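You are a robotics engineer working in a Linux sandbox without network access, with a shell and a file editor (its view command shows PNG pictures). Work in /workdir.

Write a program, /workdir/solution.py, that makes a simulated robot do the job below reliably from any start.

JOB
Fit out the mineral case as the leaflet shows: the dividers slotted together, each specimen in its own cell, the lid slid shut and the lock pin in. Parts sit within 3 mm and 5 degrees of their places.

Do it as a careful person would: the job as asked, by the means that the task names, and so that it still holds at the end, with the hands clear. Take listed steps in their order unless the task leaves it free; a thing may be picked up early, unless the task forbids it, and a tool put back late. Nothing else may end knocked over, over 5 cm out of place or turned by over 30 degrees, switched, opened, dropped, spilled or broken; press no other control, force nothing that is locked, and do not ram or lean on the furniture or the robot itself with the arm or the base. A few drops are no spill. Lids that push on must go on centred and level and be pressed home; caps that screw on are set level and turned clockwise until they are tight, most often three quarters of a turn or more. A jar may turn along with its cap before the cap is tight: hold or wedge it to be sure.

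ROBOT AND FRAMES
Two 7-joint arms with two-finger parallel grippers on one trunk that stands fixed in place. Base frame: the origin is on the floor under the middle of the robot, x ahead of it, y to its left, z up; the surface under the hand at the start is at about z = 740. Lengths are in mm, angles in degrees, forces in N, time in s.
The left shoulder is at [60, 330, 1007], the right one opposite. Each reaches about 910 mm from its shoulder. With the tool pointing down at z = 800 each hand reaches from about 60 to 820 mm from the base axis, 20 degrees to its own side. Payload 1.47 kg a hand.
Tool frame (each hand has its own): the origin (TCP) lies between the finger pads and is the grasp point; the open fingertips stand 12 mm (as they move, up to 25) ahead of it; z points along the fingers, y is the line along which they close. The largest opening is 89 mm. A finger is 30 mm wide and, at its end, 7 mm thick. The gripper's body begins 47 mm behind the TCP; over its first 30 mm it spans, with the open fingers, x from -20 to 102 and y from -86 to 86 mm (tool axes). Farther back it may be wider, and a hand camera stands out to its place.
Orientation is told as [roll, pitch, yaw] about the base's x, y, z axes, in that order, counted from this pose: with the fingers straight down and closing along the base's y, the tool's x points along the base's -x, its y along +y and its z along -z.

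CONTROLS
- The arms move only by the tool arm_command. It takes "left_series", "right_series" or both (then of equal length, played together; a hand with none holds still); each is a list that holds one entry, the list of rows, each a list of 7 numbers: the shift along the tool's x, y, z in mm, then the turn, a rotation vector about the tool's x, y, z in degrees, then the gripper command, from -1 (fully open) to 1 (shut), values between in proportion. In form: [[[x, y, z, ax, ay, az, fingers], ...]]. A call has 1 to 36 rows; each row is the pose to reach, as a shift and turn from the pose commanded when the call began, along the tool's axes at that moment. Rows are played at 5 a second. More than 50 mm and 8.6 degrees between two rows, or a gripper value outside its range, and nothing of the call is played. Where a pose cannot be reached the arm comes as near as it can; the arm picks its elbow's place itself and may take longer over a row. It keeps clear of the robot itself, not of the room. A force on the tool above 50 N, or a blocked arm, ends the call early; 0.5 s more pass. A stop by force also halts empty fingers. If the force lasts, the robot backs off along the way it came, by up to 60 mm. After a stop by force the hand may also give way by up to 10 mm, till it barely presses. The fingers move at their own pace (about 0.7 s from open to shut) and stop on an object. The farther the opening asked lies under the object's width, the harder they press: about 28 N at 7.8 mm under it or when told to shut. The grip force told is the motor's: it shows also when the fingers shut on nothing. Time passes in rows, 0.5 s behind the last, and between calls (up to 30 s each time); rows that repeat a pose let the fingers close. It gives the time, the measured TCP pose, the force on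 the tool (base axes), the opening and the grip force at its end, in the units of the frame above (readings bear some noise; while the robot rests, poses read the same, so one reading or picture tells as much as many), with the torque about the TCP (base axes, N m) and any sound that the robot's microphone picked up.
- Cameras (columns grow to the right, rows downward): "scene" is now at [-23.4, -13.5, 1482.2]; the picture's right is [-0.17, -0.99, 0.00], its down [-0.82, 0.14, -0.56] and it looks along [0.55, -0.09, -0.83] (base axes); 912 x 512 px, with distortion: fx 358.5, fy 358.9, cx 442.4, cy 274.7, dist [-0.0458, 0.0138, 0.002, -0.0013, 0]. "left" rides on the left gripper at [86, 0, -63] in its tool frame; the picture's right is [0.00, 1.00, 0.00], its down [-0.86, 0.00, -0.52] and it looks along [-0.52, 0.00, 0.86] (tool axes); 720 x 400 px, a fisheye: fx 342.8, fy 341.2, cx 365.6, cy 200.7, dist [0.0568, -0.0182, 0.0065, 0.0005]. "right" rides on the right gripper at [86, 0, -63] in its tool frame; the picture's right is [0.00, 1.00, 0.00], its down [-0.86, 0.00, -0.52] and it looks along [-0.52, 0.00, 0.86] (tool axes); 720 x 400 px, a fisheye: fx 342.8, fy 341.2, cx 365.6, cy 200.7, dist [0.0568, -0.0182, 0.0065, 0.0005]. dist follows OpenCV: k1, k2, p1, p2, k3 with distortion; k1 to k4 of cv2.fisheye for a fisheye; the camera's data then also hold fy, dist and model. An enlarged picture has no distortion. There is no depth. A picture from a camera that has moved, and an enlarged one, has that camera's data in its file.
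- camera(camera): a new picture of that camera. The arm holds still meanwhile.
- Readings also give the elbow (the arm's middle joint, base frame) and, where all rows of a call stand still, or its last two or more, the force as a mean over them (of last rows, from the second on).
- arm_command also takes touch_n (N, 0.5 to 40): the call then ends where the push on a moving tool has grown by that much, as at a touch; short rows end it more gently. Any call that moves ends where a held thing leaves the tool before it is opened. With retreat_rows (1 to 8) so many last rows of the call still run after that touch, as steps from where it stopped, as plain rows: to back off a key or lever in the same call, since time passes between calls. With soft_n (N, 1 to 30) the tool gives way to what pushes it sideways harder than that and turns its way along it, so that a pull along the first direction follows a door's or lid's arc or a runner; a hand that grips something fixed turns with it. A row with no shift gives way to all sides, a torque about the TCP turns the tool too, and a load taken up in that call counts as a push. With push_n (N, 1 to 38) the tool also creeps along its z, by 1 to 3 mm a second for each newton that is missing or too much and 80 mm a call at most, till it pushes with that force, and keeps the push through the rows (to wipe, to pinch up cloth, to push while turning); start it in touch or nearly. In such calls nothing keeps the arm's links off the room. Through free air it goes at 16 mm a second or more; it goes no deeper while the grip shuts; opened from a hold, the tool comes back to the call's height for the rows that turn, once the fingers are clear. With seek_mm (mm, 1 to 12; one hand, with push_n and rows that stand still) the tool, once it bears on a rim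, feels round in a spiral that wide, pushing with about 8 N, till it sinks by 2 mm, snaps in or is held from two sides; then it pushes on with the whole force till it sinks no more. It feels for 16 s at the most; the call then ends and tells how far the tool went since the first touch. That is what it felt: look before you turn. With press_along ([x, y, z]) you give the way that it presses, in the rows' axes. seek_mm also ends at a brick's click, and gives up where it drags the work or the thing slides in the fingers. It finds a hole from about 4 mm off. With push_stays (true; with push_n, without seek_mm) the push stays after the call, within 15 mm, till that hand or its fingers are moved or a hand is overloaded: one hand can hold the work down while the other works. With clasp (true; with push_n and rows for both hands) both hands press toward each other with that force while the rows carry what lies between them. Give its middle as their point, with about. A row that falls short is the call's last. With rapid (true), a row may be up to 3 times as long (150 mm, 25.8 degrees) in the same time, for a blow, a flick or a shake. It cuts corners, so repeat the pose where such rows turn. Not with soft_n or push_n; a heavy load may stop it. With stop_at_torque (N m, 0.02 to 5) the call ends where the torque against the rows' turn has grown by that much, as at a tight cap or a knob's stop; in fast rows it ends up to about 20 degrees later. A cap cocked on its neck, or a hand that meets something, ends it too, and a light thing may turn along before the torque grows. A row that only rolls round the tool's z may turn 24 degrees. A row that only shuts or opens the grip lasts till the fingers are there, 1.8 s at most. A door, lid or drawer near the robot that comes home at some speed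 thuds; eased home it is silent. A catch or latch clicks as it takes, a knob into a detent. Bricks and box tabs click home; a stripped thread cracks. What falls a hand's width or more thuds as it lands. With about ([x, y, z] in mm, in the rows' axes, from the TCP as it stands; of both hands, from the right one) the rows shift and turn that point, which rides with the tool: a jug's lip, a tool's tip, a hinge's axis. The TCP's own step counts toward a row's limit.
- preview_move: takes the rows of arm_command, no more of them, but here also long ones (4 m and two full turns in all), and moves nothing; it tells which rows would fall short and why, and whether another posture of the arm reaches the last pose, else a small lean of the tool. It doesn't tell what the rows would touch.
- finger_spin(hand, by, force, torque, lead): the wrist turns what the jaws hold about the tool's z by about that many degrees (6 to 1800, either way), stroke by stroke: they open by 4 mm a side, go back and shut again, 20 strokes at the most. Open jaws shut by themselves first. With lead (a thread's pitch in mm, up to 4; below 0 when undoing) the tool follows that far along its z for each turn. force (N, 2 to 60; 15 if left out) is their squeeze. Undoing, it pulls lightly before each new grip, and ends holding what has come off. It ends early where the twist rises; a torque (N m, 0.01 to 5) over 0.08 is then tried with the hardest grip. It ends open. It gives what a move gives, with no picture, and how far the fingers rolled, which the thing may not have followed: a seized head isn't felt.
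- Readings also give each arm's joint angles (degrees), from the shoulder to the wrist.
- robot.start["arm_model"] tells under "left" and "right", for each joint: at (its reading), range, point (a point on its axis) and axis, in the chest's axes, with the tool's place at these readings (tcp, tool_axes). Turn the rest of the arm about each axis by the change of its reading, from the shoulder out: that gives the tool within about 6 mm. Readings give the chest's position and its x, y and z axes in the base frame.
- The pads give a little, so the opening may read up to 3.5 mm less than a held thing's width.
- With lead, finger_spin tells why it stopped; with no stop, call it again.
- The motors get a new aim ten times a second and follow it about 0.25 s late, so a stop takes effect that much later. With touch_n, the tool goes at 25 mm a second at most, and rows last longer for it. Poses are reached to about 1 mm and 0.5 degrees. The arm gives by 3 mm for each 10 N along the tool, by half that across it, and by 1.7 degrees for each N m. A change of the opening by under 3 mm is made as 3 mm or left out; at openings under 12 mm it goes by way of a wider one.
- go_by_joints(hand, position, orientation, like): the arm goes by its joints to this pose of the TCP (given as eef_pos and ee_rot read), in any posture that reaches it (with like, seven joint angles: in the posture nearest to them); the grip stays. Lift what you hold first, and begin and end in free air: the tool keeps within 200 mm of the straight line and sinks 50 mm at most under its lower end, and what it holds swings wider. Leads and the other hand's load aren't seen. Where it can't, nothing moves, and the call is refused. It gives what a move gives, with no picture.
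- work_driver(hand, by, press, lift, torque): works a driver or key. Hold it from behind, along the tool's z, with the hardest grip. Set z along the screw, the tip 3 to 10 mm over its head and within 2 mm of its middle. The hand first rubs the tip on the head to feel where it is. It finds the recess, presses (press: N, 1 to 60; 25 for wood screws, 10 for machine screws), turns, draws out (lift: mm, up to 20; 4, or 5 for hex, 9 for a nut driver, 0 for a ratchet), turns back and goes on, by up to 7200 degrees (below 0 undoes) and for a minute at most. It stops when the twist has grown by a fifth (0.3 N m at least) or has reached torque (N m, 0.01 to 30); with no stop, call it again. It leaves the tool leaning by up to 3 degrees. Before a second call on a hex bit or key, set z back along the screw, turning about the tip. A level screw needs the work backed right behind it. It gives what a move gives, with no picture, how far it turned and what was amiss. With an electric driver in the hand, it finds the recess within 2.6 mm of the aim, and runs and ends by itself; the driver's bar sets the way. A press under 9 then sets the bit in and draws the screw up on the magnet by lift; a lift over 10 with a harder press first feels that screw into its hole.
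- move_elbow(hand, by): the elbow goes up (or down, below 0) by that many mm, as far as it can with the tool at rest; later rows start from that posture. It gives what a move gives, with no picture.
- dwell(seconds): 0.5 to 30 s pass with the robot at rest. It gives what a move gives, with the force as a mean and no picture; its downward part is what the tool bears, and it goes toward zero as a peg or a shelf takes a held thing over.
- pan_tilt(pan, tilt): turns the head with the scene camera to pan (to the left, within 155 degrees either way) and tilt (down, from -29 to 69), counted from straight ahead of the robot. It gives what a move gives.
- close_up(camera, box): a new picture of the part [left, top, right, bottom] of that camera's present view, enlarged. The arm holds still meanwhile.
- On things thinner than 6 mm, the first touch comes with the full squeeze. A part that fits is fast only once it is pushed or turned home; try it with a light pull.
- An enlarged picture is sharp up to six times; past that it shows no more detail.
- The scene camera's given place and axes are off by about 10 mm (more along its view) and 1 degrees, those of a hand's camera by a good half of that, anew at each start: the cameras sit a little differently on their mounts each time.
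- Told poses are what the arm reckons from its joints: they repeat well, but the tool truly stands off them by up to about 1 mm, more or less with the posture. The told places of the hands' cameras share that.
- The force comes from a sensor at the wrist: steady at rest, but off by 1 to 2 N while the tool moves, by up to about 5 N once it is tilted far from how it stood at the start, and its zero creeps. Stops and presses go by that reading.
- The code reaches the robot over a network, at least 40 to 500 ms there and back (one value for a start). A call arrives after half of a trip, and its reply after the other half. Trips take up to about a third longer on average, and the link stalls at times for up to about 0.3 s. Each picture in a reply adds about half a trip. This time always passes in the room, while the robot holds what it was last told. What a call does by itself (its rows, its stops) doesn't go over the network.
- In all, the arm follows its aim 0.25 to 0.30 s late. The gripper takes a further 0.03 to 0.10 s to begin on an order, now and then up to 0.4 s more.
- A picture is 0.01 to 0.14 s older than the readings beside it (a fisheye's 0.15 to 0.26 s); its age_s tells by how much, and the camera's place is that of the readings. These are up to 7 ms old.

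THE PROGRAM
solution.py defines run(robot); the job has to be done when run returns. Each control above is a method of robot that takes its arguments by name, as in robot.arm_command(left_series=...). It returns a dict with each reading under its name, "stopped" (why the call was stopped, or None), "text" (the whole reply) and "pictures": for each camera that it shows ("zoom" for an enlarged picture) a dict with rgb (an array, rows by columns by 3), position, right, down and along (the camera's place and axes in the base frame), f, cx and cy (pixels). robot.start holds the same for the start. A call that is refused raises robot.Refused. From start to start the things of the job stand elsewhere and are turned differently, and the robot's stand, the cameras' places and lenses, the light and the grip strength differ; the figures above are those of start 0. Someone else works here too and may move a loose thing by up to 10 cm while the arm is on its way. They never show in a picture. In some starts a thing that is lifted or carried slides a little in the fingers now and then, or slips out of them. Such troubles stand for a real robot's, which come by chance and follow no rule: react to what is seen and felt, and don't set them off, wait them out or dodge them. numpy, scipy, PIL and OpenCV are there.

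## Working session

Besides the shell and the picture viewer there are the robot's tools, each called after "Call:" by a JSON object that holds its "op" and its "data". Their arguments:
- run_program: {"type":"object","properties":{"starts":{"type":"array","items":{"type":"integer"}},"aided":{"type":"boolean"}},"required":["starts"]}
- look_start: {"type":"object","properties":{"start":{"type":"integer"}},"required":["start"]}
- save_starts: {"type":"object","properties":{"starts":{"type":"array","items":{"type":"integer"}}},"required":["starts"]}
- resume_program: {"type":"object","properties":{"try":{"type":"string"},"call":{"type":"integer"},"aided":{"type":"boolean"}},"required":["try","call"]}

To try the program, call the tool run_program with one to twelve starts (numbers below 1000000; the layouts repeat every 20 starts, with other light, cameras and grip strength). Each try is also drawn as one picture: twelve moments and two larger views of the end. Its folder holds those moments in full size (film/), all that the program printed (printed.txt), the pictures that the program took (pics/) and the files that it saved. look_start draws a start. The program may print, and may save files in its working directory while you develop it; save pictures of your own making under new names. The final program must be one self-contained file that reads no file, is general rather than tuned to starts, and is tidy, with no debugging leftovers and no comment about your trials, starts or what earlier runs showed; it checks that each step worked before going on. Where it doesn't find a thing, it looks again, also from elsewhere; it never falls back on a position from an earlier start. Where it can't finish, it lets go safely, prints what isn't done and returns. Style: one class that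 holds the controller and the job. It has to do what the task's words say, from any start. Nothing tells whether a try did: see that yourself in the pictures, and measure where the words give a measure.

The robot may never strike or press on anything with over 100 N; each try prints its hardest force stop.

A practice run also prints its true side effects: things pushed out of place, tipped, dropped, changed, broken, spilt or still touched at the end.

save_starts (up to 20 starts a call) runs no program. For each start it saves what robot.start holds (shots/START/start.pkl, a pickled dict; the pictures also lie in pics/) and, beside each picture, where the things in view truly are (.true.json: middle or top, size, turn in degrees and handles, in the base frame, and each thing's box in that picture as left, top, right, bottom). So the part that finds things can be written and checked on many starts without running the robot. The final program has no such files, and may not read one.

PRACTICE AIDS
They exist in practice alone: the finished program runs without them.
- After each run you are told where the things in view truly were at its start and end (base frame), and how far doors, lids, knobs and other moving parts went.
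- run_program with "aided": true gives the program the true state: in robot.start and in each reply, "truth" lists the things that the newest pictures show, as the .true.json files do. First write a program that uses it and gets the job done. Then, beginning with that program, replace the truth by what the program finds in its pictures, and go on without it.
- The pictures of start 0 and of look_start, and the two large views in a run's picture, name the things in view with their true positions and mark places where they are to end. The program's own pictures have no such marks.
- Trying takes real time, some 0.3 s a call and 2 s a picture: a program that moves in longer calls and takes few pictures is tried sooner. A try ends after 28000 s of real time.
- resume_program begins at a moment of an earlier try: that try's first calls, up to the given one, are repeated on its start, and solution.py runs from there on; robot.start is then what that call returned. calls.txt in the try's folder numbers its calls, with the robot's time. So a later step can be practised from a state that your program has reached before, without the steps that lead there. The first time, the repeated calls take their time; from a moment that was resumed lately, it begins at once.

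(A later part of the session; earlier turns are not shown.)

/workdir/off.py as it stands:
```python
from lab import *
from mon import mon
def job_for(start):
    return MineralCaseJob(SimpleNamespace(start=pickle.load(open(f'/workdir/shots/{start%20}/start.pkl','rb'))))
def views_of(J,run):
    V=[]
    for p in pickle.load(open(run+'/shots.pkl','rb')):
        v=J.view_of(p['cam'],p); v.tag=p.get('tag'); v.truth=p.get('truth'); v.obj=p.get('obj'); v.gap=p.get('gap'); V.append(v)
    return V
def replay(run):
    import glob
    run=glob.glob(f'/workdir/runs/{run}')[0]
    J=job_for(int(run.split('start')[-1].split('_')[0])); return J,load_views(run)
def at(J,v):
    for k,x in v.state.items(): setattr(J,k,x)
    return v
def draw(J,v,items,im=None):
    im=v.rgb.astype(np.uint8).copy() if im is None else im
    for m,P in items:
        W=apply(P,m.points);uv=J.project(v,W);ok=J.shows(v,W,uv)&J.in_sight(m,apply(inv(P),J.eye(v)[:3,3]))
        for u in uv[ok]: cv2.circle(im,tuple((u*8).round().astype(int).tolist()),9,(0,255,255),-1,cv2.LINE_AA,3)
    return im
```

```bash
cd /workdir && sed -n 142,160p runs/027_start5/log.txt | cut -c1-260; echo ...; sed -n 205,246p runs/027_start5/log.txt | cut -c1-260
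```

```text
   ===== seat_divider (1,) after call 123 real 332
#124 t302.6  right=31 -> [433.1, -428.7, 929.5] [0.0, -0.3, 35.8] F[0.3, 0.0, 0.1]  gap 88.7 q[-20, -14, 5, 138, 2, 56, 128]  
#126 close_up right
#127 t308.1  right=12 -> [503.0, -439.1, 930.4] [0.0, 0.0, 125.7] F[0.1, 0.2, 0.3]  gap 88.7 q[-14, 0, 1, 124, 0, 57, 40]  
#129 close_up right
#130 t313.5  right=12 -> [512.6, -369.3, 930.6] [0.0, 0.0, -144.6] F[0.3, -0.1, -0.1]  gap 88.7 q[-9, -1, 4, 124, 0, 57, -40]  
#132 close_up right
#133 t318.9  right=12 -> [444.3, -359.4, 929.5] [0.0, 0.2, -54.3] F[0.2, -0.2, 0.0]  gap 88.7 q[-3, -14, -1, 138, 0, 56, -130]  
#135 close_up right
   ROAM [ 473. -399.  740.] 0.79/721 [ 473. -371.  753.] [ 94.  -1. -54.]; 0.69/593 [ 399. -472.  757.] [ 90.  -0. -90.]; 0.69/610 [ 369. -472.  757.] [91. -0. 90.];
#136 t356.7  right=24 -> [474.9, -382.2, 837.1] [-4.5, 1.6, 126.3] F[0.2, -0.5, 0.0]  gap 15.5 q[-16, 0, 8, 142, 4, 34, 43]  
#137 t358.1  right=2 -> [478.6, -381.7, 795.9] [-4.5, 1.6, 126.4] F[0.3, -0.2, 0.2]  gap 15.5 q[-15, 7, 8, 143, 2, 26, 44]  
#138 t360.3  right=7 touch_n=5.0 -> [480.5, -381.5, 782.1] [-4.5, 1.6, 126.4] F[-0.1, 0.1, 1.3]  gap 15.5 q[-19, 10, 12, 143, 0, 24, 45] STOP stopped in row 6 (right hand): the force on the tool changed by as much as was asked; the commanded pose now lies on t
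   feel grasp left 11.9
   TROUBLE the fingers met something on their way down
#139 t362.1  right=3 -> [480.1, -381.6, 781.9] [-4.5, 1.6, 126.4] F[0.1, -0.4, 0.2]  gap 23.6 q[-19, 10, 12, 143, 0, 24, 45]  
#140 t364.1  right=5 -> [474.6, -382.8, 841.3] [-4.6, 1.7, 126.4] F[0.3, -0.3, 0.0]  gap 23.6 q[-20, -1, 12, 142, 4, 34, 43]  
#141 t366.8  right=9 -> [398.4, -329.7, 999.6] [0.1, 0.2, 179.8] F[0.3, -0.5, -0.1]  gap 23.6 q[-6, -27, 5, 137, 2, 70, -2]  
#142 t369.8 go_by_joints hand=right position=[250.0, -560.0, 1050.0] -> [250.9, -559.6, 1050.3] [-0.1, -0.1, -179.9] F[0.1, -0.5, 0.2]  gap 23.6 q[-1, -46, -34, 134, -23, 87, -25]  
...
#183 close_up right
#184 t458.2  right=12 -> [450.8, -296.6, 930.8] [0.3, -0.1, -44.6] F[0.2, -0.6, -0.1]  gap 88.7 q[-6, -13, 10, 137, 3, 56, -133]  
#186 close_up right
   ROAM [ 485. -330.  740.] 0.80/473 [ 399. -472.  758.] [-91.   0.  90.]; 0.69/682 [ 463. -318.  742.] [  0.   0. -18.]; 0.59/230 [ 515. -165.  769.] [ 93.   0. -90.];
#187 t492.3  right=5 -> [451.7, -313.4, 825.0] [0.0, 0.4, -17.9] F[0.0, -1.0, 0.0]  gap 31.6 q[-4, 0, 7, 144, 0, 37, -160]  
#188 t493.9  right=2 -> [451.3, -313.7, 783.7] [0.0, 0.4, -18.0] F[-0.2, -0.4, -0.3]  gap 31.6 q[-4, 6, 7, 145, -1, 30, -159]  
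#189 t496.3  right=7 touch_n=5.0 -> [452.0, -313.7, 764.8] [0.0, 0.4, -18.0] F[-0.3, -0.8, 0.8]  gap 31.9 q[-4, 10, 6, 145, -2, 26, -158] STOP stopped in row 7 (right hand): the force on the tool changed by as much as was asked; the commanded pose now lies on 
   feel grasp left 5.5
#190 t497.4  right=1 -> [452.3, -313.7, 765.7] [0.0, 0.4, -18.0] F[0.1, -0.9, 0.0]  gap 31.9 q[-4, 9, 6, 145, -2, 26, -158]  
#191 t499.2  right=3 -> [452.3, -313.8, 765.7] [0.0, 0.4, -18.0] F[0.1, -0.8, 0.1]  gap 20.1 q[-4, 9, 6, 145, -2, 26, -158]  
#192 t500.9  right=4 -> [451.8, -313.6, 790.6] [0.0, 0.4, -18.0] F[0.0, -0.6, -0.6]  gap 20.1 q[-5, 5, 7, 145, -1, 31, -159]  
#193 t503.1  right=5 -> [451.2, -313.5, 900.1] [0.0, 0.4, -18.0] F[0.0, -0.7, -0.3]  gap 20.1 q[-4, -10, 6, 139, 2, 51, -161]  
#194 t505.6 go_by_joints hand=left position=[430.0, 250.0, 930.0] -> [430.6, 249.8, 929.9] [89.8, -0.1, 179.9] F[2.2, 1.9, -1.5] T[-0.13, -0.11, -0.19] gap 88.7 q[-26, 20, 0, 132, 66, 102, -64]  
#195 t513.1  right=32 -> [428.6, -72.2, 952.9] [-0.1, 0.5, 89.8] F[-0.2, -0.8, -0.2]  gap 20.1 q[-9, -4, 44, 122, 2, 61, 123]  
#196 t515.0  left=5 -> [429.8, 110.1, 930.8] [90.2, -0.1, 179.9] F[2.1, 1.6, -1.5] T[-0.13, -0.11, -0.19] gap 60.1 q[-15, 15, 10, 140, 85, 90, -65]  
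#197 t516.4  left=2 -> [430.5, 75.4, 930.6] [90.2, -0.1, 179.9] F[2.4, 1.8, -1.7] T[-0.17, -0.11, -0.23] gap 60.1 q[-12, 15, 13, 140, 90, 87, -65]  
#198 t518.8  left=7 touch_n=5.0 -> [430.0, 50.4, 930.5] [90.2, -0.1, 179.9] F[2.2, 1.6, -1.5] T[-0.14, -0.11, -0.21] gap 60.1 q[-9, 15, 15, 140, 93, 84, -65]  
   feel grasp left 0.0
#199 t520.9  left=3 -> [430.0, 50.5, 930.3] [89.9, -0.1, 179.9] F[2.5, 1.0, -1.5] T[0.05, -0.15, -0.22] gap 4.0 q[-9, 15, 15, 140, 93, 84, -65]  
#200 t522.7  right=3 -> [428.5, -71.8, 953.3] [-0.1, 0.5, 89.9] F[0.2, -0.9, -0.2]  gap 31.9 q[-9, -4, 44, 122, 2, 61, 123]  
#201 t524.7  right=5 -> [428.5, -72.1, 1002.8] [-0.1, 0.5, 89.9] F[0.2, -0.9, -0.3]  gap 31.9 q[-14, -7, 47, 116, 5, 69, 121]  
#202 t526.2  right=2 -> [429.3, -94.8, 1050.5] [-0.1, 0.4, 89.9] F[0.2, -0.7, -0.4]  gap 60.1 q[-15, -11, 43, 112, 8, 77, 116]  
#203 t527.3  left=1 -> [430.0, 50.7, 930.6] [90.2, -0.1, 179.9] F[2.2, 1.6, -1.5] T[-0.12, -0.11, -0.21] gap 4.0 q[-9, 15, 15, 140, 93, 84, -65]  
#205 close_up right
#206 t533.2  left=13 -> [430.1, 50.2, 930.4] [-139.1, 90.0, -49.1] F[2.3, 1.8, -1.6] T[-0.13, -0.11, -0.21] gap 4.0 q[-9, 15, 15, 140, 93, 84, -156]  
#207 t534.6  right=2 -> [427.3, -93.8, 999.5] [-0.2, -0.1, 90.4] F[0.1, -0.7, -0.2]  gap 18.0 q[-14, -11, 44, 120, 8, 68, 116]  
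#208 t535.9  right=1 -> [426.9, -93.4, 974.3] [0.1, -0.1, 90.4] F[0.1, -1.0, -0.1]  gap 18.0 q[-14, -9, 45, 123, 7, 64, 116]  
#209 t538.2  right=7 touch_n=5.0 -> [427.3, -94.0, 949.6] [0.1, -0.2, 90.3] F[0.1, -0.9, -0.2]  gap 18.0 q[-14, -7, 45, 126, 6, 60, 117]  
   feel grasp left 0.0
#210 t540.0  right=3 -> [427.9, -93.9, 949.7] [0.0, -0.2, 89.8] F[2.4, -0.7, -0.1] T[0.08, -0.06, -0.28] gap 4.0 q[-14, -7, 45, 126, 6, 60, 118]  
#211 t542.0  left=3 -> [430.2, 50.6, 930.9] [-162.5, 89.9, -72.2] F[2.3, 1.7, -1.8] T[-0.18, -0.12, -0.21] gap 60.5 q[-9, 15, 15, 140, 94, 84, -156]  
#212 t546.1  left=16 -> [429.6, 250.7, 929.5] [90.0, -0.1, -179.7] F[2.4, 1.6, -1.6] T[-0.16, -0.12, -0.22] gap 60.5 q[-23, 20, -3, 133, 67, 103, -65]  
#213 t548.6 go_by_joints hand=left position=[200.0, 640.0, 1050.0] -> [199.6, 641.0, 1050.3] [0.1, -0.1, -120.1] F[0.0, 0.2, -0.3]  gap 60.5 q[-66, -27, 0, 129, 0, 78, -6]  
#214 t554.4  right=24 -> [467.4, -127.2, 836.2] [0.1, -0.1, -89.9] F[0.2, -0.8, 0.1]  gap 4.0 q[-17, 12, 44, 130, -12, 42, -55]  
#216 close_up right
   held moved [ 0.4  0.9  0.  -0.   0.  -0. ]
#217 t557.9  right=1 -> [467.8, -123.4, 830.2] [0.1, -1.1, -90.0] F[0.3, -0.9, 0.0]  gap 4.0 q[-16, 13, 43, 129, -15, 42, -52]  
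#218 t562.5  right=18 touch_n=6.0 -> [467.3, -121.4, 803.7] [0.1, -0.1, -90.0] F[0.0, -0.7, 0.1]  gap 4.0 q[-14, 17, 41, 130, -19, 38, -49]  
#219 t565.4  right=10 touch_n=6.0 -> [468.0, -121.0, 776.1] [0.1, -0.1, -89.9] F[-1.5, -1.2, 4.5] T[0.07, 0.07, -0.01] gap 4.0 q[-11, 22, 38, 130, -24, 34, -46]  
   feel enter_divider left 0.0
#220 t567.6  right=3 -> [468.0, -121.0, 776.1] [0.1, -0.1, -89.9] F[0.1, -1.1, 0.0]  gap 13.9 q[-11, 22, 38, 130, -24, 35, -46]  
#221 t569.6  right=5 -> [467.6, -121.9, 833.6] [0.1, -0.1, -90.0] F[0.3, -1.0, -0.4]  gap 13.9 q[-16, 13, 44, 130, -13, 42, -53]  
```

```bash
cd /workdir && python3 v.py 027_start5 2>&1 | sed -n 1,60p | cut -c1-120; cat v.py
```

```text
[(5, 'table_views'), (6, 'table_views'), (7, 'table_views'), (8, 'table_views'), (9, 'table_views'), (10, 'table_views')
import sys
from off import *
J,V=replay(sys.argv[1]); ns=[int(a) for a in sys.argv[2:]]
if not ns: print([(n,v.by) for n,v in V.items()])
else: mon([V[n].rgb.astype(np.uint8) for n in ns],2 if len(ns)<7 else 3,w=1400)
```

```bash
cd /workdir && python3 v.py 027_start5 83 86 89 92
```

```text
(no output)
```

View /workdir/pics/a.png

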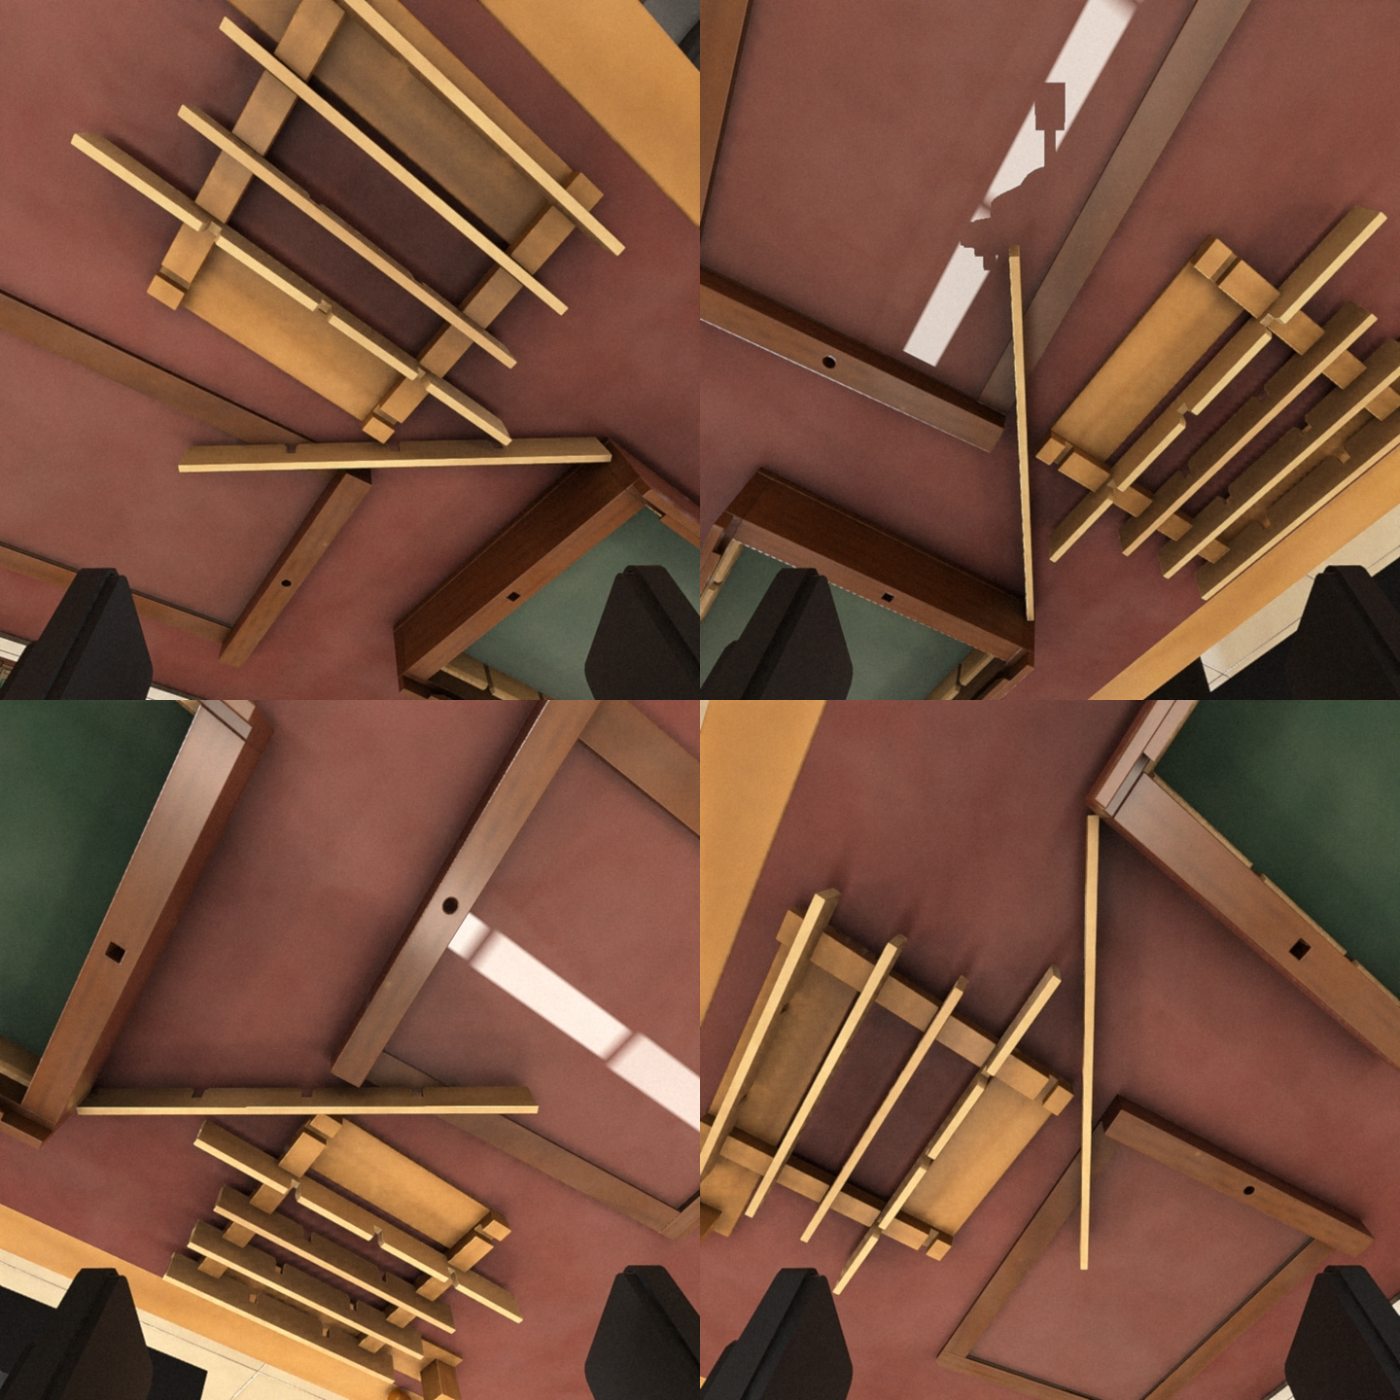

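```bash
cd /workdir && sed -n 283,308p runs/027_start5/log.txt | cut -c1-220; python3 v.py 027_start5 205 216 267 270 2>&1 | tail -1
```

```text
   ROAM [ 436. -265.  740.] 0.85/565 [ 409. -335.  759.] [-86.   6. 119.]; 0.75/340 [ 399. -444.  757.] [-90.  -0.  90.]; 0.57/332 [ 518. -192.  761.] [-92.  -0.  90.];
#256 t676.0  right=30 -> [516.0, -196.9, 844.9] [-1.6, -0.1, 90.0] F[0.1, -1.2, -0.4]  gap 15.5 q[2, 10, 15, 127, -4, 42, 110]  
#257 t677.3  right=2 -> [517.3, -197.3, 804.2] [-1.9, -0.1, 90.1] F[0.2, -0.7, -0.7]  gap 15.5 q[3, 15, 14, 128, -7, 35, 111]  
#258 t679.7  right=7 touch_n=5.0 -> [518.0, -197.4, 778.9] [-1.9, -0.1, 90.1] F[0.1, -1.0, -0.3]  gap 15.5 q[0, 19, 16, 129, -10, 32, 114]  
   feel grasp left 0.0
#259 t681.4  right=3 -> [518.9, -197.2, 779.8] [-1.9, -0.1, 89.9] F[0.0, -1.3, 2.2] T[0.09, 0.03, -0.1] gap 4.0 q[1, 19, 15, 128, -10, 32, 114]  
#260 t683.2  right=4 -> [517.9, -197.0, 803.8] [-1.9, -0.1, 90.1] F[0.1, -0.7, -0.7]  gap 4.0 q[0, 16, 16, 128, -8, 35, 112]  
#261 t685.1  right=4 -> [518.2, -196.9, 900.6] [-1.9, -0.1, 90.1] F[0.0, -0.9, -0.9]  gap 4.0 q[-1, 5, 18, 123, -2, 50, 108]  
#262 t687.7 go_by_joints hand=left position=[430.0, 250.0, 930.0] -> [430.7, 249.8, 930.0] [89.8, -0.1, -179.9] F[2.2, 1.7, -1.8] T[-0.19, -0.11, -0.2] gap 60.5 q[-26, 20, 0, 133, 67, 102, -64]  
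#263 t690.1  right=7 -> [430.6, -40.0, 947.6] [-0.1, -0.2, 90.2] F[-0.1, -0.9, -0.7]  gap 4.0 q[11, 1, 27, 119, -1, 60, 128]  
#264 t693.6  left=13 -> [429.4, 110.2, 930.5] [141.2, -90.0, 128.8] F[2.3, 1.8, -1.6] T[-0.15, -0.1, -0.2] gap 60.5 q[-12, 15, 8, 141, 85, 90, 25]  
#265 t695.1  left=2 -> [429.0, 74.8, 930.6] [118.9, -89.8, 151.1] F[2.2, 1.8, -1.8] T[-0.18, -0.11, -0.2] gap 60.5 q[-9, 15, 10, 141, 90, 87, 24]  
#266 t697.3  left=7 touch_n=5.0 -> [430.1, 63.5, 930.5] [88.2, -90.0, -177.9] F[2.4, 1.8, -2.1] T[-0.17, -0.12, -0.2] gap 60.5 q[-8, 15, 11, 141, 92, 86, 24] STOP stopped in row 6 (left hand): the force on the tool chang
   feel grasp left 13.5
   TROUBLE the fingers met something on their way down
#267 t698.8  left=3 -> [429.9, 63.4, 930.6] [89.6, -90.0, -179.8] F[2.3, 1.7, -1.7] T[-0.16, -0.12, -0.2] gap 60.5 q[-8, 15, 11, 140, 92, 86, 25]  
#268 t703.8  left=16 -> [430.2, 249.4, 929.6] [90.3, 0.0, 179.6] F[2.1, 1.6, -1.8] T[-0.16, -0.11, -0.17] gap 60.5 q[-26, 20, 0, 132, 66, 102, -65]  
#269 t707.0 go_by_joints hand=left position=[200.0, 640.0, 1050.0] -> [200.7, 639.7, 1049.9] [0.0, 0.1, -120.1] F[-0.1, 0.0, -0.4]  gap 60.5 q[-66, -27, 0, 129, 0, 78, -6]  
#270 t709.6  right=8 -> [517.1, -199.9, 823.3] [-2.1, -0.2, 90.0] F[-0.1, -0.9, -0.6]  gap 4.0 q[0, 13, 16, 128, -6, 38, 111]  
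#271 t711.5  right=10 touch_n=4.0 -> [517.3, -200.0, 812.8] [-2.0, -0.2, 90.0] F[-0.3, -1.2, -0.9]  gap 4.0 q[1, 14, 15, 128, -7, 36, 111] STOP stopped in row 5 (right hand): the force on the tool changed by as much as w
   feel set_down left 26.7
#272 t712.9  right=15 touch_n=3.0 -> [518.1, -200.0, 812.3] [-2.1, -0.1, 90.0] F[0.0, -0.8, -0.4]  gap 4.0 q[1, 14, 15, 128, -7, 36, 111] STOP stopped in row 2 (right hand): the force on the tool changed by as much as wa
   feel set_down left 36.2
   TROUBLE its place on the table is taken
#273 t714.7  right=3 -> [518.1, -199.9, 812.3] [-2.1, -0.1, 90.0] F[-0.1, -0.9, -0.3]  gap 12.1 q[1, 14, 15, 128, -7, 36, 111]  
#274 t716.7  right=5 -> [515.2, -199.6, 872.3] [-2.1, -0.1, 90.0] F[0.2, -1.0, -0.6]  gap 12.1 q[0, 7, 16, 126, -3, 45, 108]  
KeyError: 267
```

```bash
cd /workdir && grep -nE "=====|ROAM|TROUBLE|DROP|feel grasp|feel enter|STOP.*grasp" runs/027_start13/log.txt | cut -c1-170 | tail -42; grep -n -B12 "ROAM" runs/027_start13/log.txt | grep close_up | tail -4
```

```text
77:   feel grasp left 0.0
86:   feel enter_divider left 5.0
89:   ===== seat_divider (1,) after call 76 real 139
95:   feel grasp left 0.0
98:   DROP at row 5 of 15 (539.4 -366.2 845.0 | yaw 115.96 tilt 0.0)
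101:   TROUBLE it was lost on the way
125:   ROAM [ 563. -311.  740.] 0.80/763 [ 520. -346.  753.] [-108.    1.  113.]; 0.75/384 [ 461. -469.  757.] [91. -0. 92.]; 0.61/104 [ 581. -244.  773.] [ 85.   0. 165.
129:   feel grasp left 0.0
138:   feel grasp left 0.0
149:   feel grasp left 0.0
160:   feel enter_divider left 0.0
163:   ===== seat_divider (2,) after call 144 real 357
169:   feel grasp left 0.0
172:   DROP at row 2 of 24 (441.3 -437.2 845.0 | yaw 99.38 tilt 0.0)
175:   TROUBLE it was lost on the way
199:   ROAM [ 457. -417.  740.] 0.83/583 [ 433. -439.  764.] [-90.  -0. -86.]; 0.78/583 [ 458. -442.  758.] [-90.   0.  92.]; 0.65/628 [ 394. -444.  759.] [119.   0.  92.
203:   feel grasp left 4.2
213:   feel grasp left 0.0
224:   feel grasp left 0.0
235:   feel enter_divider left 4.2
238:   ===== seat_divider (3,) after call 213 real 551
244:   feel grasp left 0.0
247:   DROP at row 9 of 24 (513.3 -341.2 845.0 | yaw 153.79 tilt 0.0)
250:   TROUBLE it was lost on the way
274:   ROAM [ 513. -339.  740.] 0.78/392 [ 397. -444.  757.] [-90.  -0. -88.]; 0.66/595 [ 501. -353.  745.] [  1.  -2. -19.]; 0.56/371 [ 451. -501.  748.] [171.  -0.   2.
278:   feel grasp left 16.0
279:   TROUBLE the fingers met something on their way down
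300:   feel grasp left 0.0
309:   feel enter_divider left 3.9
312:   ===== seat_divider (4,) after call 278 real 717
321:   ROAM [ 513. -339.  740.] 0.66/595 [ 501. -353.  745.] [179.   2. 161.]; 0.58/378 [ 449. -502.  747.] [-9. -1.  3.];
325:   feel grasp left 16.0
326:   TROUBLE the fingers met something on their way down
407:   ROAM [ 513. -339.  740.] 0.61/630 [ 501. -353.  747.] [168.   2. 161.];
411:   feel grasp left 18.4
412:   TROUBLE the fingers met something on their way down
496:   ROAM [ 513. -339.  740.] 0.65/595 [ 501. -353.  745.] [  1.  -2. -19.]; 0.56/366 [ 449. -504.  747.] [   9.    1. -177.];
500:   feel grasp left 15.7
501:   TROUBLE the fingers met something on their way down
585:   ROAM [ 513. -339.  740.] 0.66/595 [ 501. -353.  745.] [  0.  -2. -19.]; 0.58/363 [ 449. -505.  746.] [  10.    1. -177.];
589:   feel grasp left 15.6
590:   TROUBLE the fingers met something on their way down
578-#557 close_up right
580-#560 close_up right
582-#563 close_up right
584-#566 close_up right
```

```bash
cd /workdir && sed -n 586,589p runs/027_start13/log.txt | cut -c1-200; python3 v.py 027_start13 557 563
```

```text
#567 t1244.7  right=21 -> [499.3, -351.4, 828.6] [-0.1, 1.5, 161.7] F[-0.5, 0.7, 0.3]  gap 32.0 q[-25, 7, 22, 135, -5, 37, 19]  
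#568 t1245.8  right=2 -> [500.3, -352.0, 787.3] [-0.1, 1.4, 161.7] F[-0.2, 0.4, 0.2]  gap 32.0 q[-24, 13, 20, 136, -9, 31, 22]  
#569 t1247.6  right=7 touch_n=5.0 -> [500.8, -351.4, 777.5] [-0.1, 1.5, 161.7] F[-0.5, 0.5, 0.3]  gap 32.0 q[-23, 14, 19, 136, -10, 29, 23] STOP stopped in row 5 (right hand): the force on the tool ch
   feel grasp left 15.6
```

View /workdir/pics/a.png

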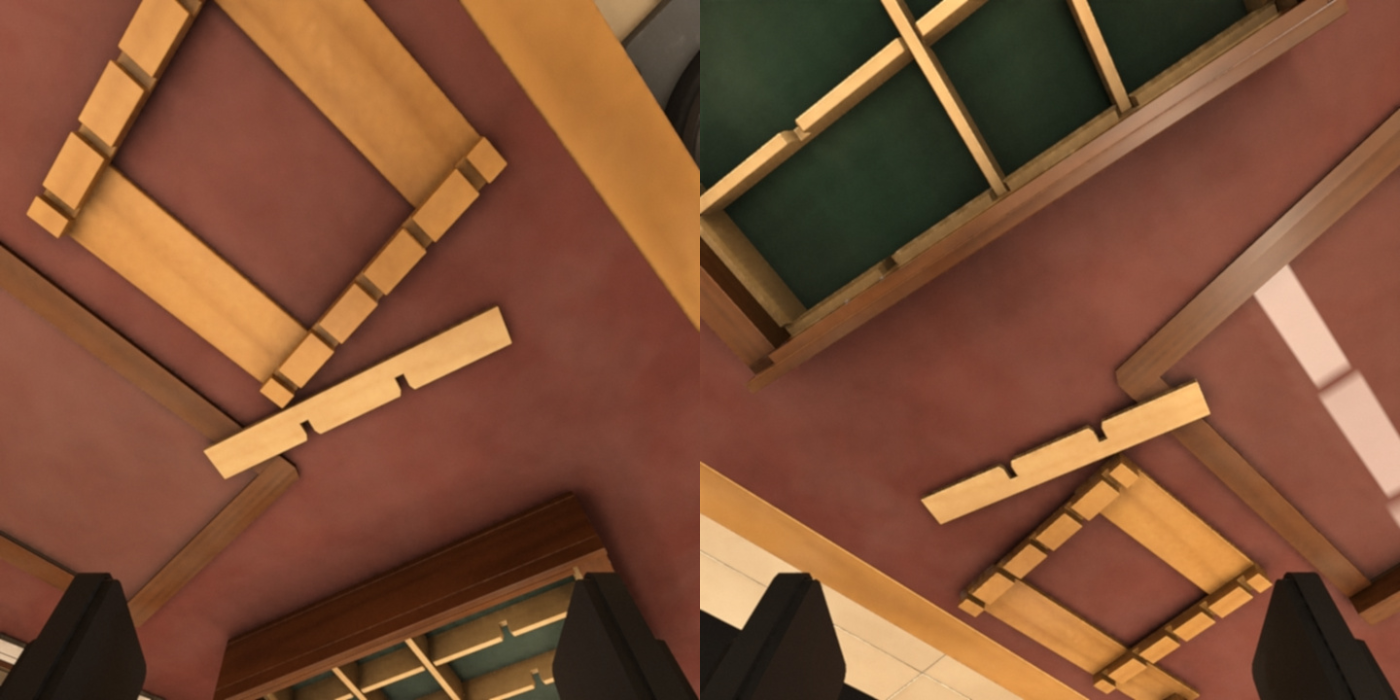

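```bash
cd /workdir && cat src/40_models.py; grep -n -A16 "def hidden" src/*.py | cut -d- -f3- 
```

```text
    # ---------------------------------------------------------------- edge models of the parts

    @staticmethod
    def edge_model(edges, boxes, shade=None, symmetry=720.0):
        """Samples edges (start, end, spacing, and perhaps the side from which alone it counts).
        With a shade, the part is taken to be the brighter side in it, which lies to the
        left of each edge as seen from above. The symmetry is the turn about x after which it looks the same."""
        points, along, facing, index = [], [], [], []
        for number, (start, end, spacing, *side) in enumerate(edges):
            start, way = np.array(start, float), np.subtract(end, start)
            count = max(1, round(norm(way) / spacing))
            points.append(start + np.outer((np.arange(count) + 0.5) / count, way))
            along += [way / norm(way)] * count
            facing += [side[0] if side else np.zeros(3)] * count
            index += [number] * count
        return SimpleNamespace(points=np.vstack(points), along=np.array(along), facing=np.array(facing),
                               index=np.array(index), boxes=boxes, shade=shade, symmetry=symmetry)

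    @staticmethod
    def outline(edges, bottom):
        """Turns top edges into the silhouette of a slab: where its side shows, the bottom edge counts."""
        both = []
        for start, end, spacing in edges:
            outward = np.cross(np.subtract(end, start), (0, 0, 1))
            both += [(start, end, spacing, -outward), ((*start[:2], bottom), (*end[:2], bottom), spacing, outward)]
        return both

    @staticmethod
    def rectangle(x0, x1, y0, y1, z, spacing, inset=0.0):
        return [((x0 + inset, y0, z), (x1 - inset, y0, z), spacing),
                ((x1, y0 + inset, z), (x1, y1 - inset, z), spacing),
                ((x1 - inset, y1, z), (x0 + inset, y1, z), spacing),
                ((x0, y1 - inset, z), (x0, y0 + inset, z), spacing)]

    def case_model(self, fine=False):
        """The case with what has been put into it so far; the fine one also has what shows only from near."""
        top = FLOOR + DIVIDER_HEIGHT
        edges = [((-122.5, -89, RIM), (-122.5, 89, RIM), 5), ((-113.5, -80, RIM), (-113.5, 80, RIM), 5)]
        boxes = [(-122.5, -113.5, -92, 92, 0, RIM), (106.5, 122.5, -92, 92, 0, LEDGE)]
        for side in (-1, 1):
            edges += [((-120, side * 92, RIM), (120, side * 92, RIM), 5),
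                      ((-111, side * 83, RIM), (102, side * 83, RIM), 5)]
            boxes += [(-122.5, 122.5, side * 83, side * 92, 0, LEDGE), (-122.5, 122.5, side * 87, side * 92, 0, RIM),
                      (-122.5, 105, side * 83, side * 92, 46, RIM)]
        for kind, seat in (DIVIDER_SEATS[k] for k in self.seated):
            half = DIVIDER_LENGTH[kind] / 2.0
            edges += [(apply(seat, (x - 20, y, DIVIDER_HEIGHT)), apply(seat, (x + 20, y, DIVIDER_HEIGHT)), 8)
                      for x in np.arange(28.0 - half, half, PITCH) for y in (-2, 2)]
            boxes.append(apply(seat, [(-half, -2, 0), (half, 2, DIVIDER_HEIGHT)]).T.ravel())
        if fine:
            edges += [((-117.5, -85, RIM), (-117.5, 85, RIM), 5)]
            edges += [((-115, y, RIM), (102, y, RIM), 5) for y in (-87, 87)]
            for number, (kind, seat) in enumerate(DIVIDER_SEATS):
                edges += [(apply(seat, (x, y, 1)), apply(seat, (x, y, 14)), 1.0)
                          for x in np.array([-1, 1]) * (DIVIDER_LENGTH[kind] / 2.0 - 3.0) for y in (-2.35, 2.35)
                          if number not in self.seated]
        if self.lid_on:
            return self.edge_model(edges, boxes + [(106.5, 122.5, -86, 86, LEDGE, LEDGE + HANDLE_TOP)])
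        edges += [((x, -80, LEDGE), (x, 80, LEDGE), 4) for x in (106.5, 122.5)]
        edges += self.rectangle(HOLE_X - 2.8, HOLE_X + 2.8, -2.8, 2.8, LEDGE, 1.2, 1.0)
        for name, cell in CELLS.items():
            x, y = cell[:2, 3]
            if name in self.filled:
                boxes += [(x - 25, x + 25, y - 25, y + 25, 0, FLOOR + BASE_TOP), (x - 14, x + 14, y - 12, y + 16, 0, 35)]
            for turn in (0, 90, 180, 270):
                side = flat(x, y, 0.0, turn)
                beyond = apply(side, (PITCH, 0, 0))
                if abs(beyond[0] - GRID_X) > 100 or abs(beyond[1]) > 80:
                    edges += [(apply(side, (out, -19, z)), apply(side, (out, 19, z)), 5)
                              for out, z in ((25, FLOOR), (29, top))]
                    boxes.append(apply(side, [(25, -25, 0), (29, 25, top - 4)]).T.ravel())
        return self.edge_model(edges, boxes)

    def lid_model(self, loose):
        """The lid; in the grooves its outer edges are covered."""
        edges = [((-99.7, -67, 4), (-99.7, 67, 4), 5)] + [((-117, -80, 3), (-117, 80, 3), 5)] * loose
        edges += self.rectangle(106.5, 122.5, -86, 86, HANDLE_TOP, 3, 2)
        edges += self.rectangle(HOLE_X - 2.6, HOLE_X + 2.6, -2.6, 2.6, HANDLE_TOP, 0.4, 2.0)
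        edges += [((-98, y, 4), (104, y, 4), 5) for y in [-69.3, 69.3] + [-86, 86] * loose]
        return self.edge_model(edges, [(106.5, 122.5, -86, 86, 0, HANDLE_TOP)])

    def divider_model(self, kind):
        half, top = DIVIDER_LENGTH[kind] / 2.0, DIVIDER_HEIGHT
        stops = [-half, -58, -50, -4, 4, 50, 58, half] if kind == "long" else [-half, half]
        edges = []
        for start, end in zip(stops[::2], stops[1::2]):
            edges += [((start + 1, -2, top), (end - 1, -2, top), 3), ((end - 1, 2, top), (start + 1, 2, top), 3)]
            for x, side in ((start, -1), (end, 1)):
                edges.append(((x, -0.8 * side, top), (x, 0.8 * side, top), 0.2 if abs(x) == half else 0.5))
        return self.edge_model(edges, [(-half, half, -2, 2, 0, top)], shade=SHADES["wood on red"])

    def bar_model(self, kind):
        """A divider as a plain flat bar about its middle, for one that may lie on any side."""
        half = np.array([DIVIDER_LENGTH[kind], DIVIDER_HEIGHT, 4.0]) / 2.0
        edges = [(half * np.roll((-1, a, b), axis), half * np.roll((1, a, b), axis), spacing)
                 for axis, spacing in enumerate((5.0, 1.5, 1.5)) for a in (-1, 1) for b in (-1, 1)]
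        return self.edge_model(edges, [np.c_[-half, half].ravel()])

    def plate_model(self):
        """A specimen's base about its middle, for one that may lie on any side."""
        edges = self.outline(self.rectangle(-23.5, 23.5, -23.5, 23.5, 2.0, 1.8, 1.0), -2.0)
        return self.edge_model(edges, [], SHADES["white"], symmetry=180.0)

    def specimen_model(self, with_label):
        edges = self.outline(self.rectangle(-23.5, 23.5, -23.5, 23.5, BASE_TOP, 1.2, 1.0), 2.0)
        if with_label:
            label = self.rectangle(-18.0, 18.0, -22.1, -15.9, BASE_TOP + 0.5, 0.0, 0.7)
            edges += [(start, end, spacing) for (start, end, _), spacing in zip(label, (2.0, 0.3, 2.0, 0.3))]
        return self.edge_model(edges, [(-12, 12, -12, 12, BASE_TOP, 26)], shade=SHADES["white"])

    def pin_model(self):
        profile = [(-14.8, 0.0), (-14.0, 3.5), (-12.0, 7.0), (-0.5, 7.0), (0.5, 2.25), (23.5, 2.25), (27.5, 1.0), (27.6, 0.0)]
        edges = []
        for (x0, r0), (x1, r1), spacing in zip(profile, profile[1:], (2, 2, 0.7, 2, 0.8, 0.5, 0.4)):
            edges += [((x0, -r0, 0), (x1, -r1, 0), spacing), ((x1, r1, 0), (x0, r0, 0), spacing)]
        return self.edge_model(edges, [], shade=SHADES["brass"], symmetry=1.0)

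src/30_camera.py:88:    def hidden(points, eye, boxes, shrink=0.5):
        """Which points have one of the boxes between them and the eye."""
        blocked = np.zeros(len(points), bool)
        start, rate = np.ascontiguousarray(points.T), np.ascontiguousarray(1.0 / (eye - points + 1e-9).T)
        for box in np.sort(np.array(boxes, float).reshape(-1, 3, 2)):
            first, second = (box[:, :1] + shrink - start) * rate, (box[:, 1:] - shrink - start) * rate
            enter, leave = np.minimum(first, second).max(0), np.maximum(first, second).min(0)
            blocked |= (leave > np.maximum(enter, 0.0)) & (enter < 1.0)
        return blocked

    @staticmethod
    def lattice(pose, xs, ys, z=0.0):
        x, y = np.meshgrid(xs, ys)
        return apply(pose, np.stack([x, y, np.full_like(x, z, float)], -1))
```

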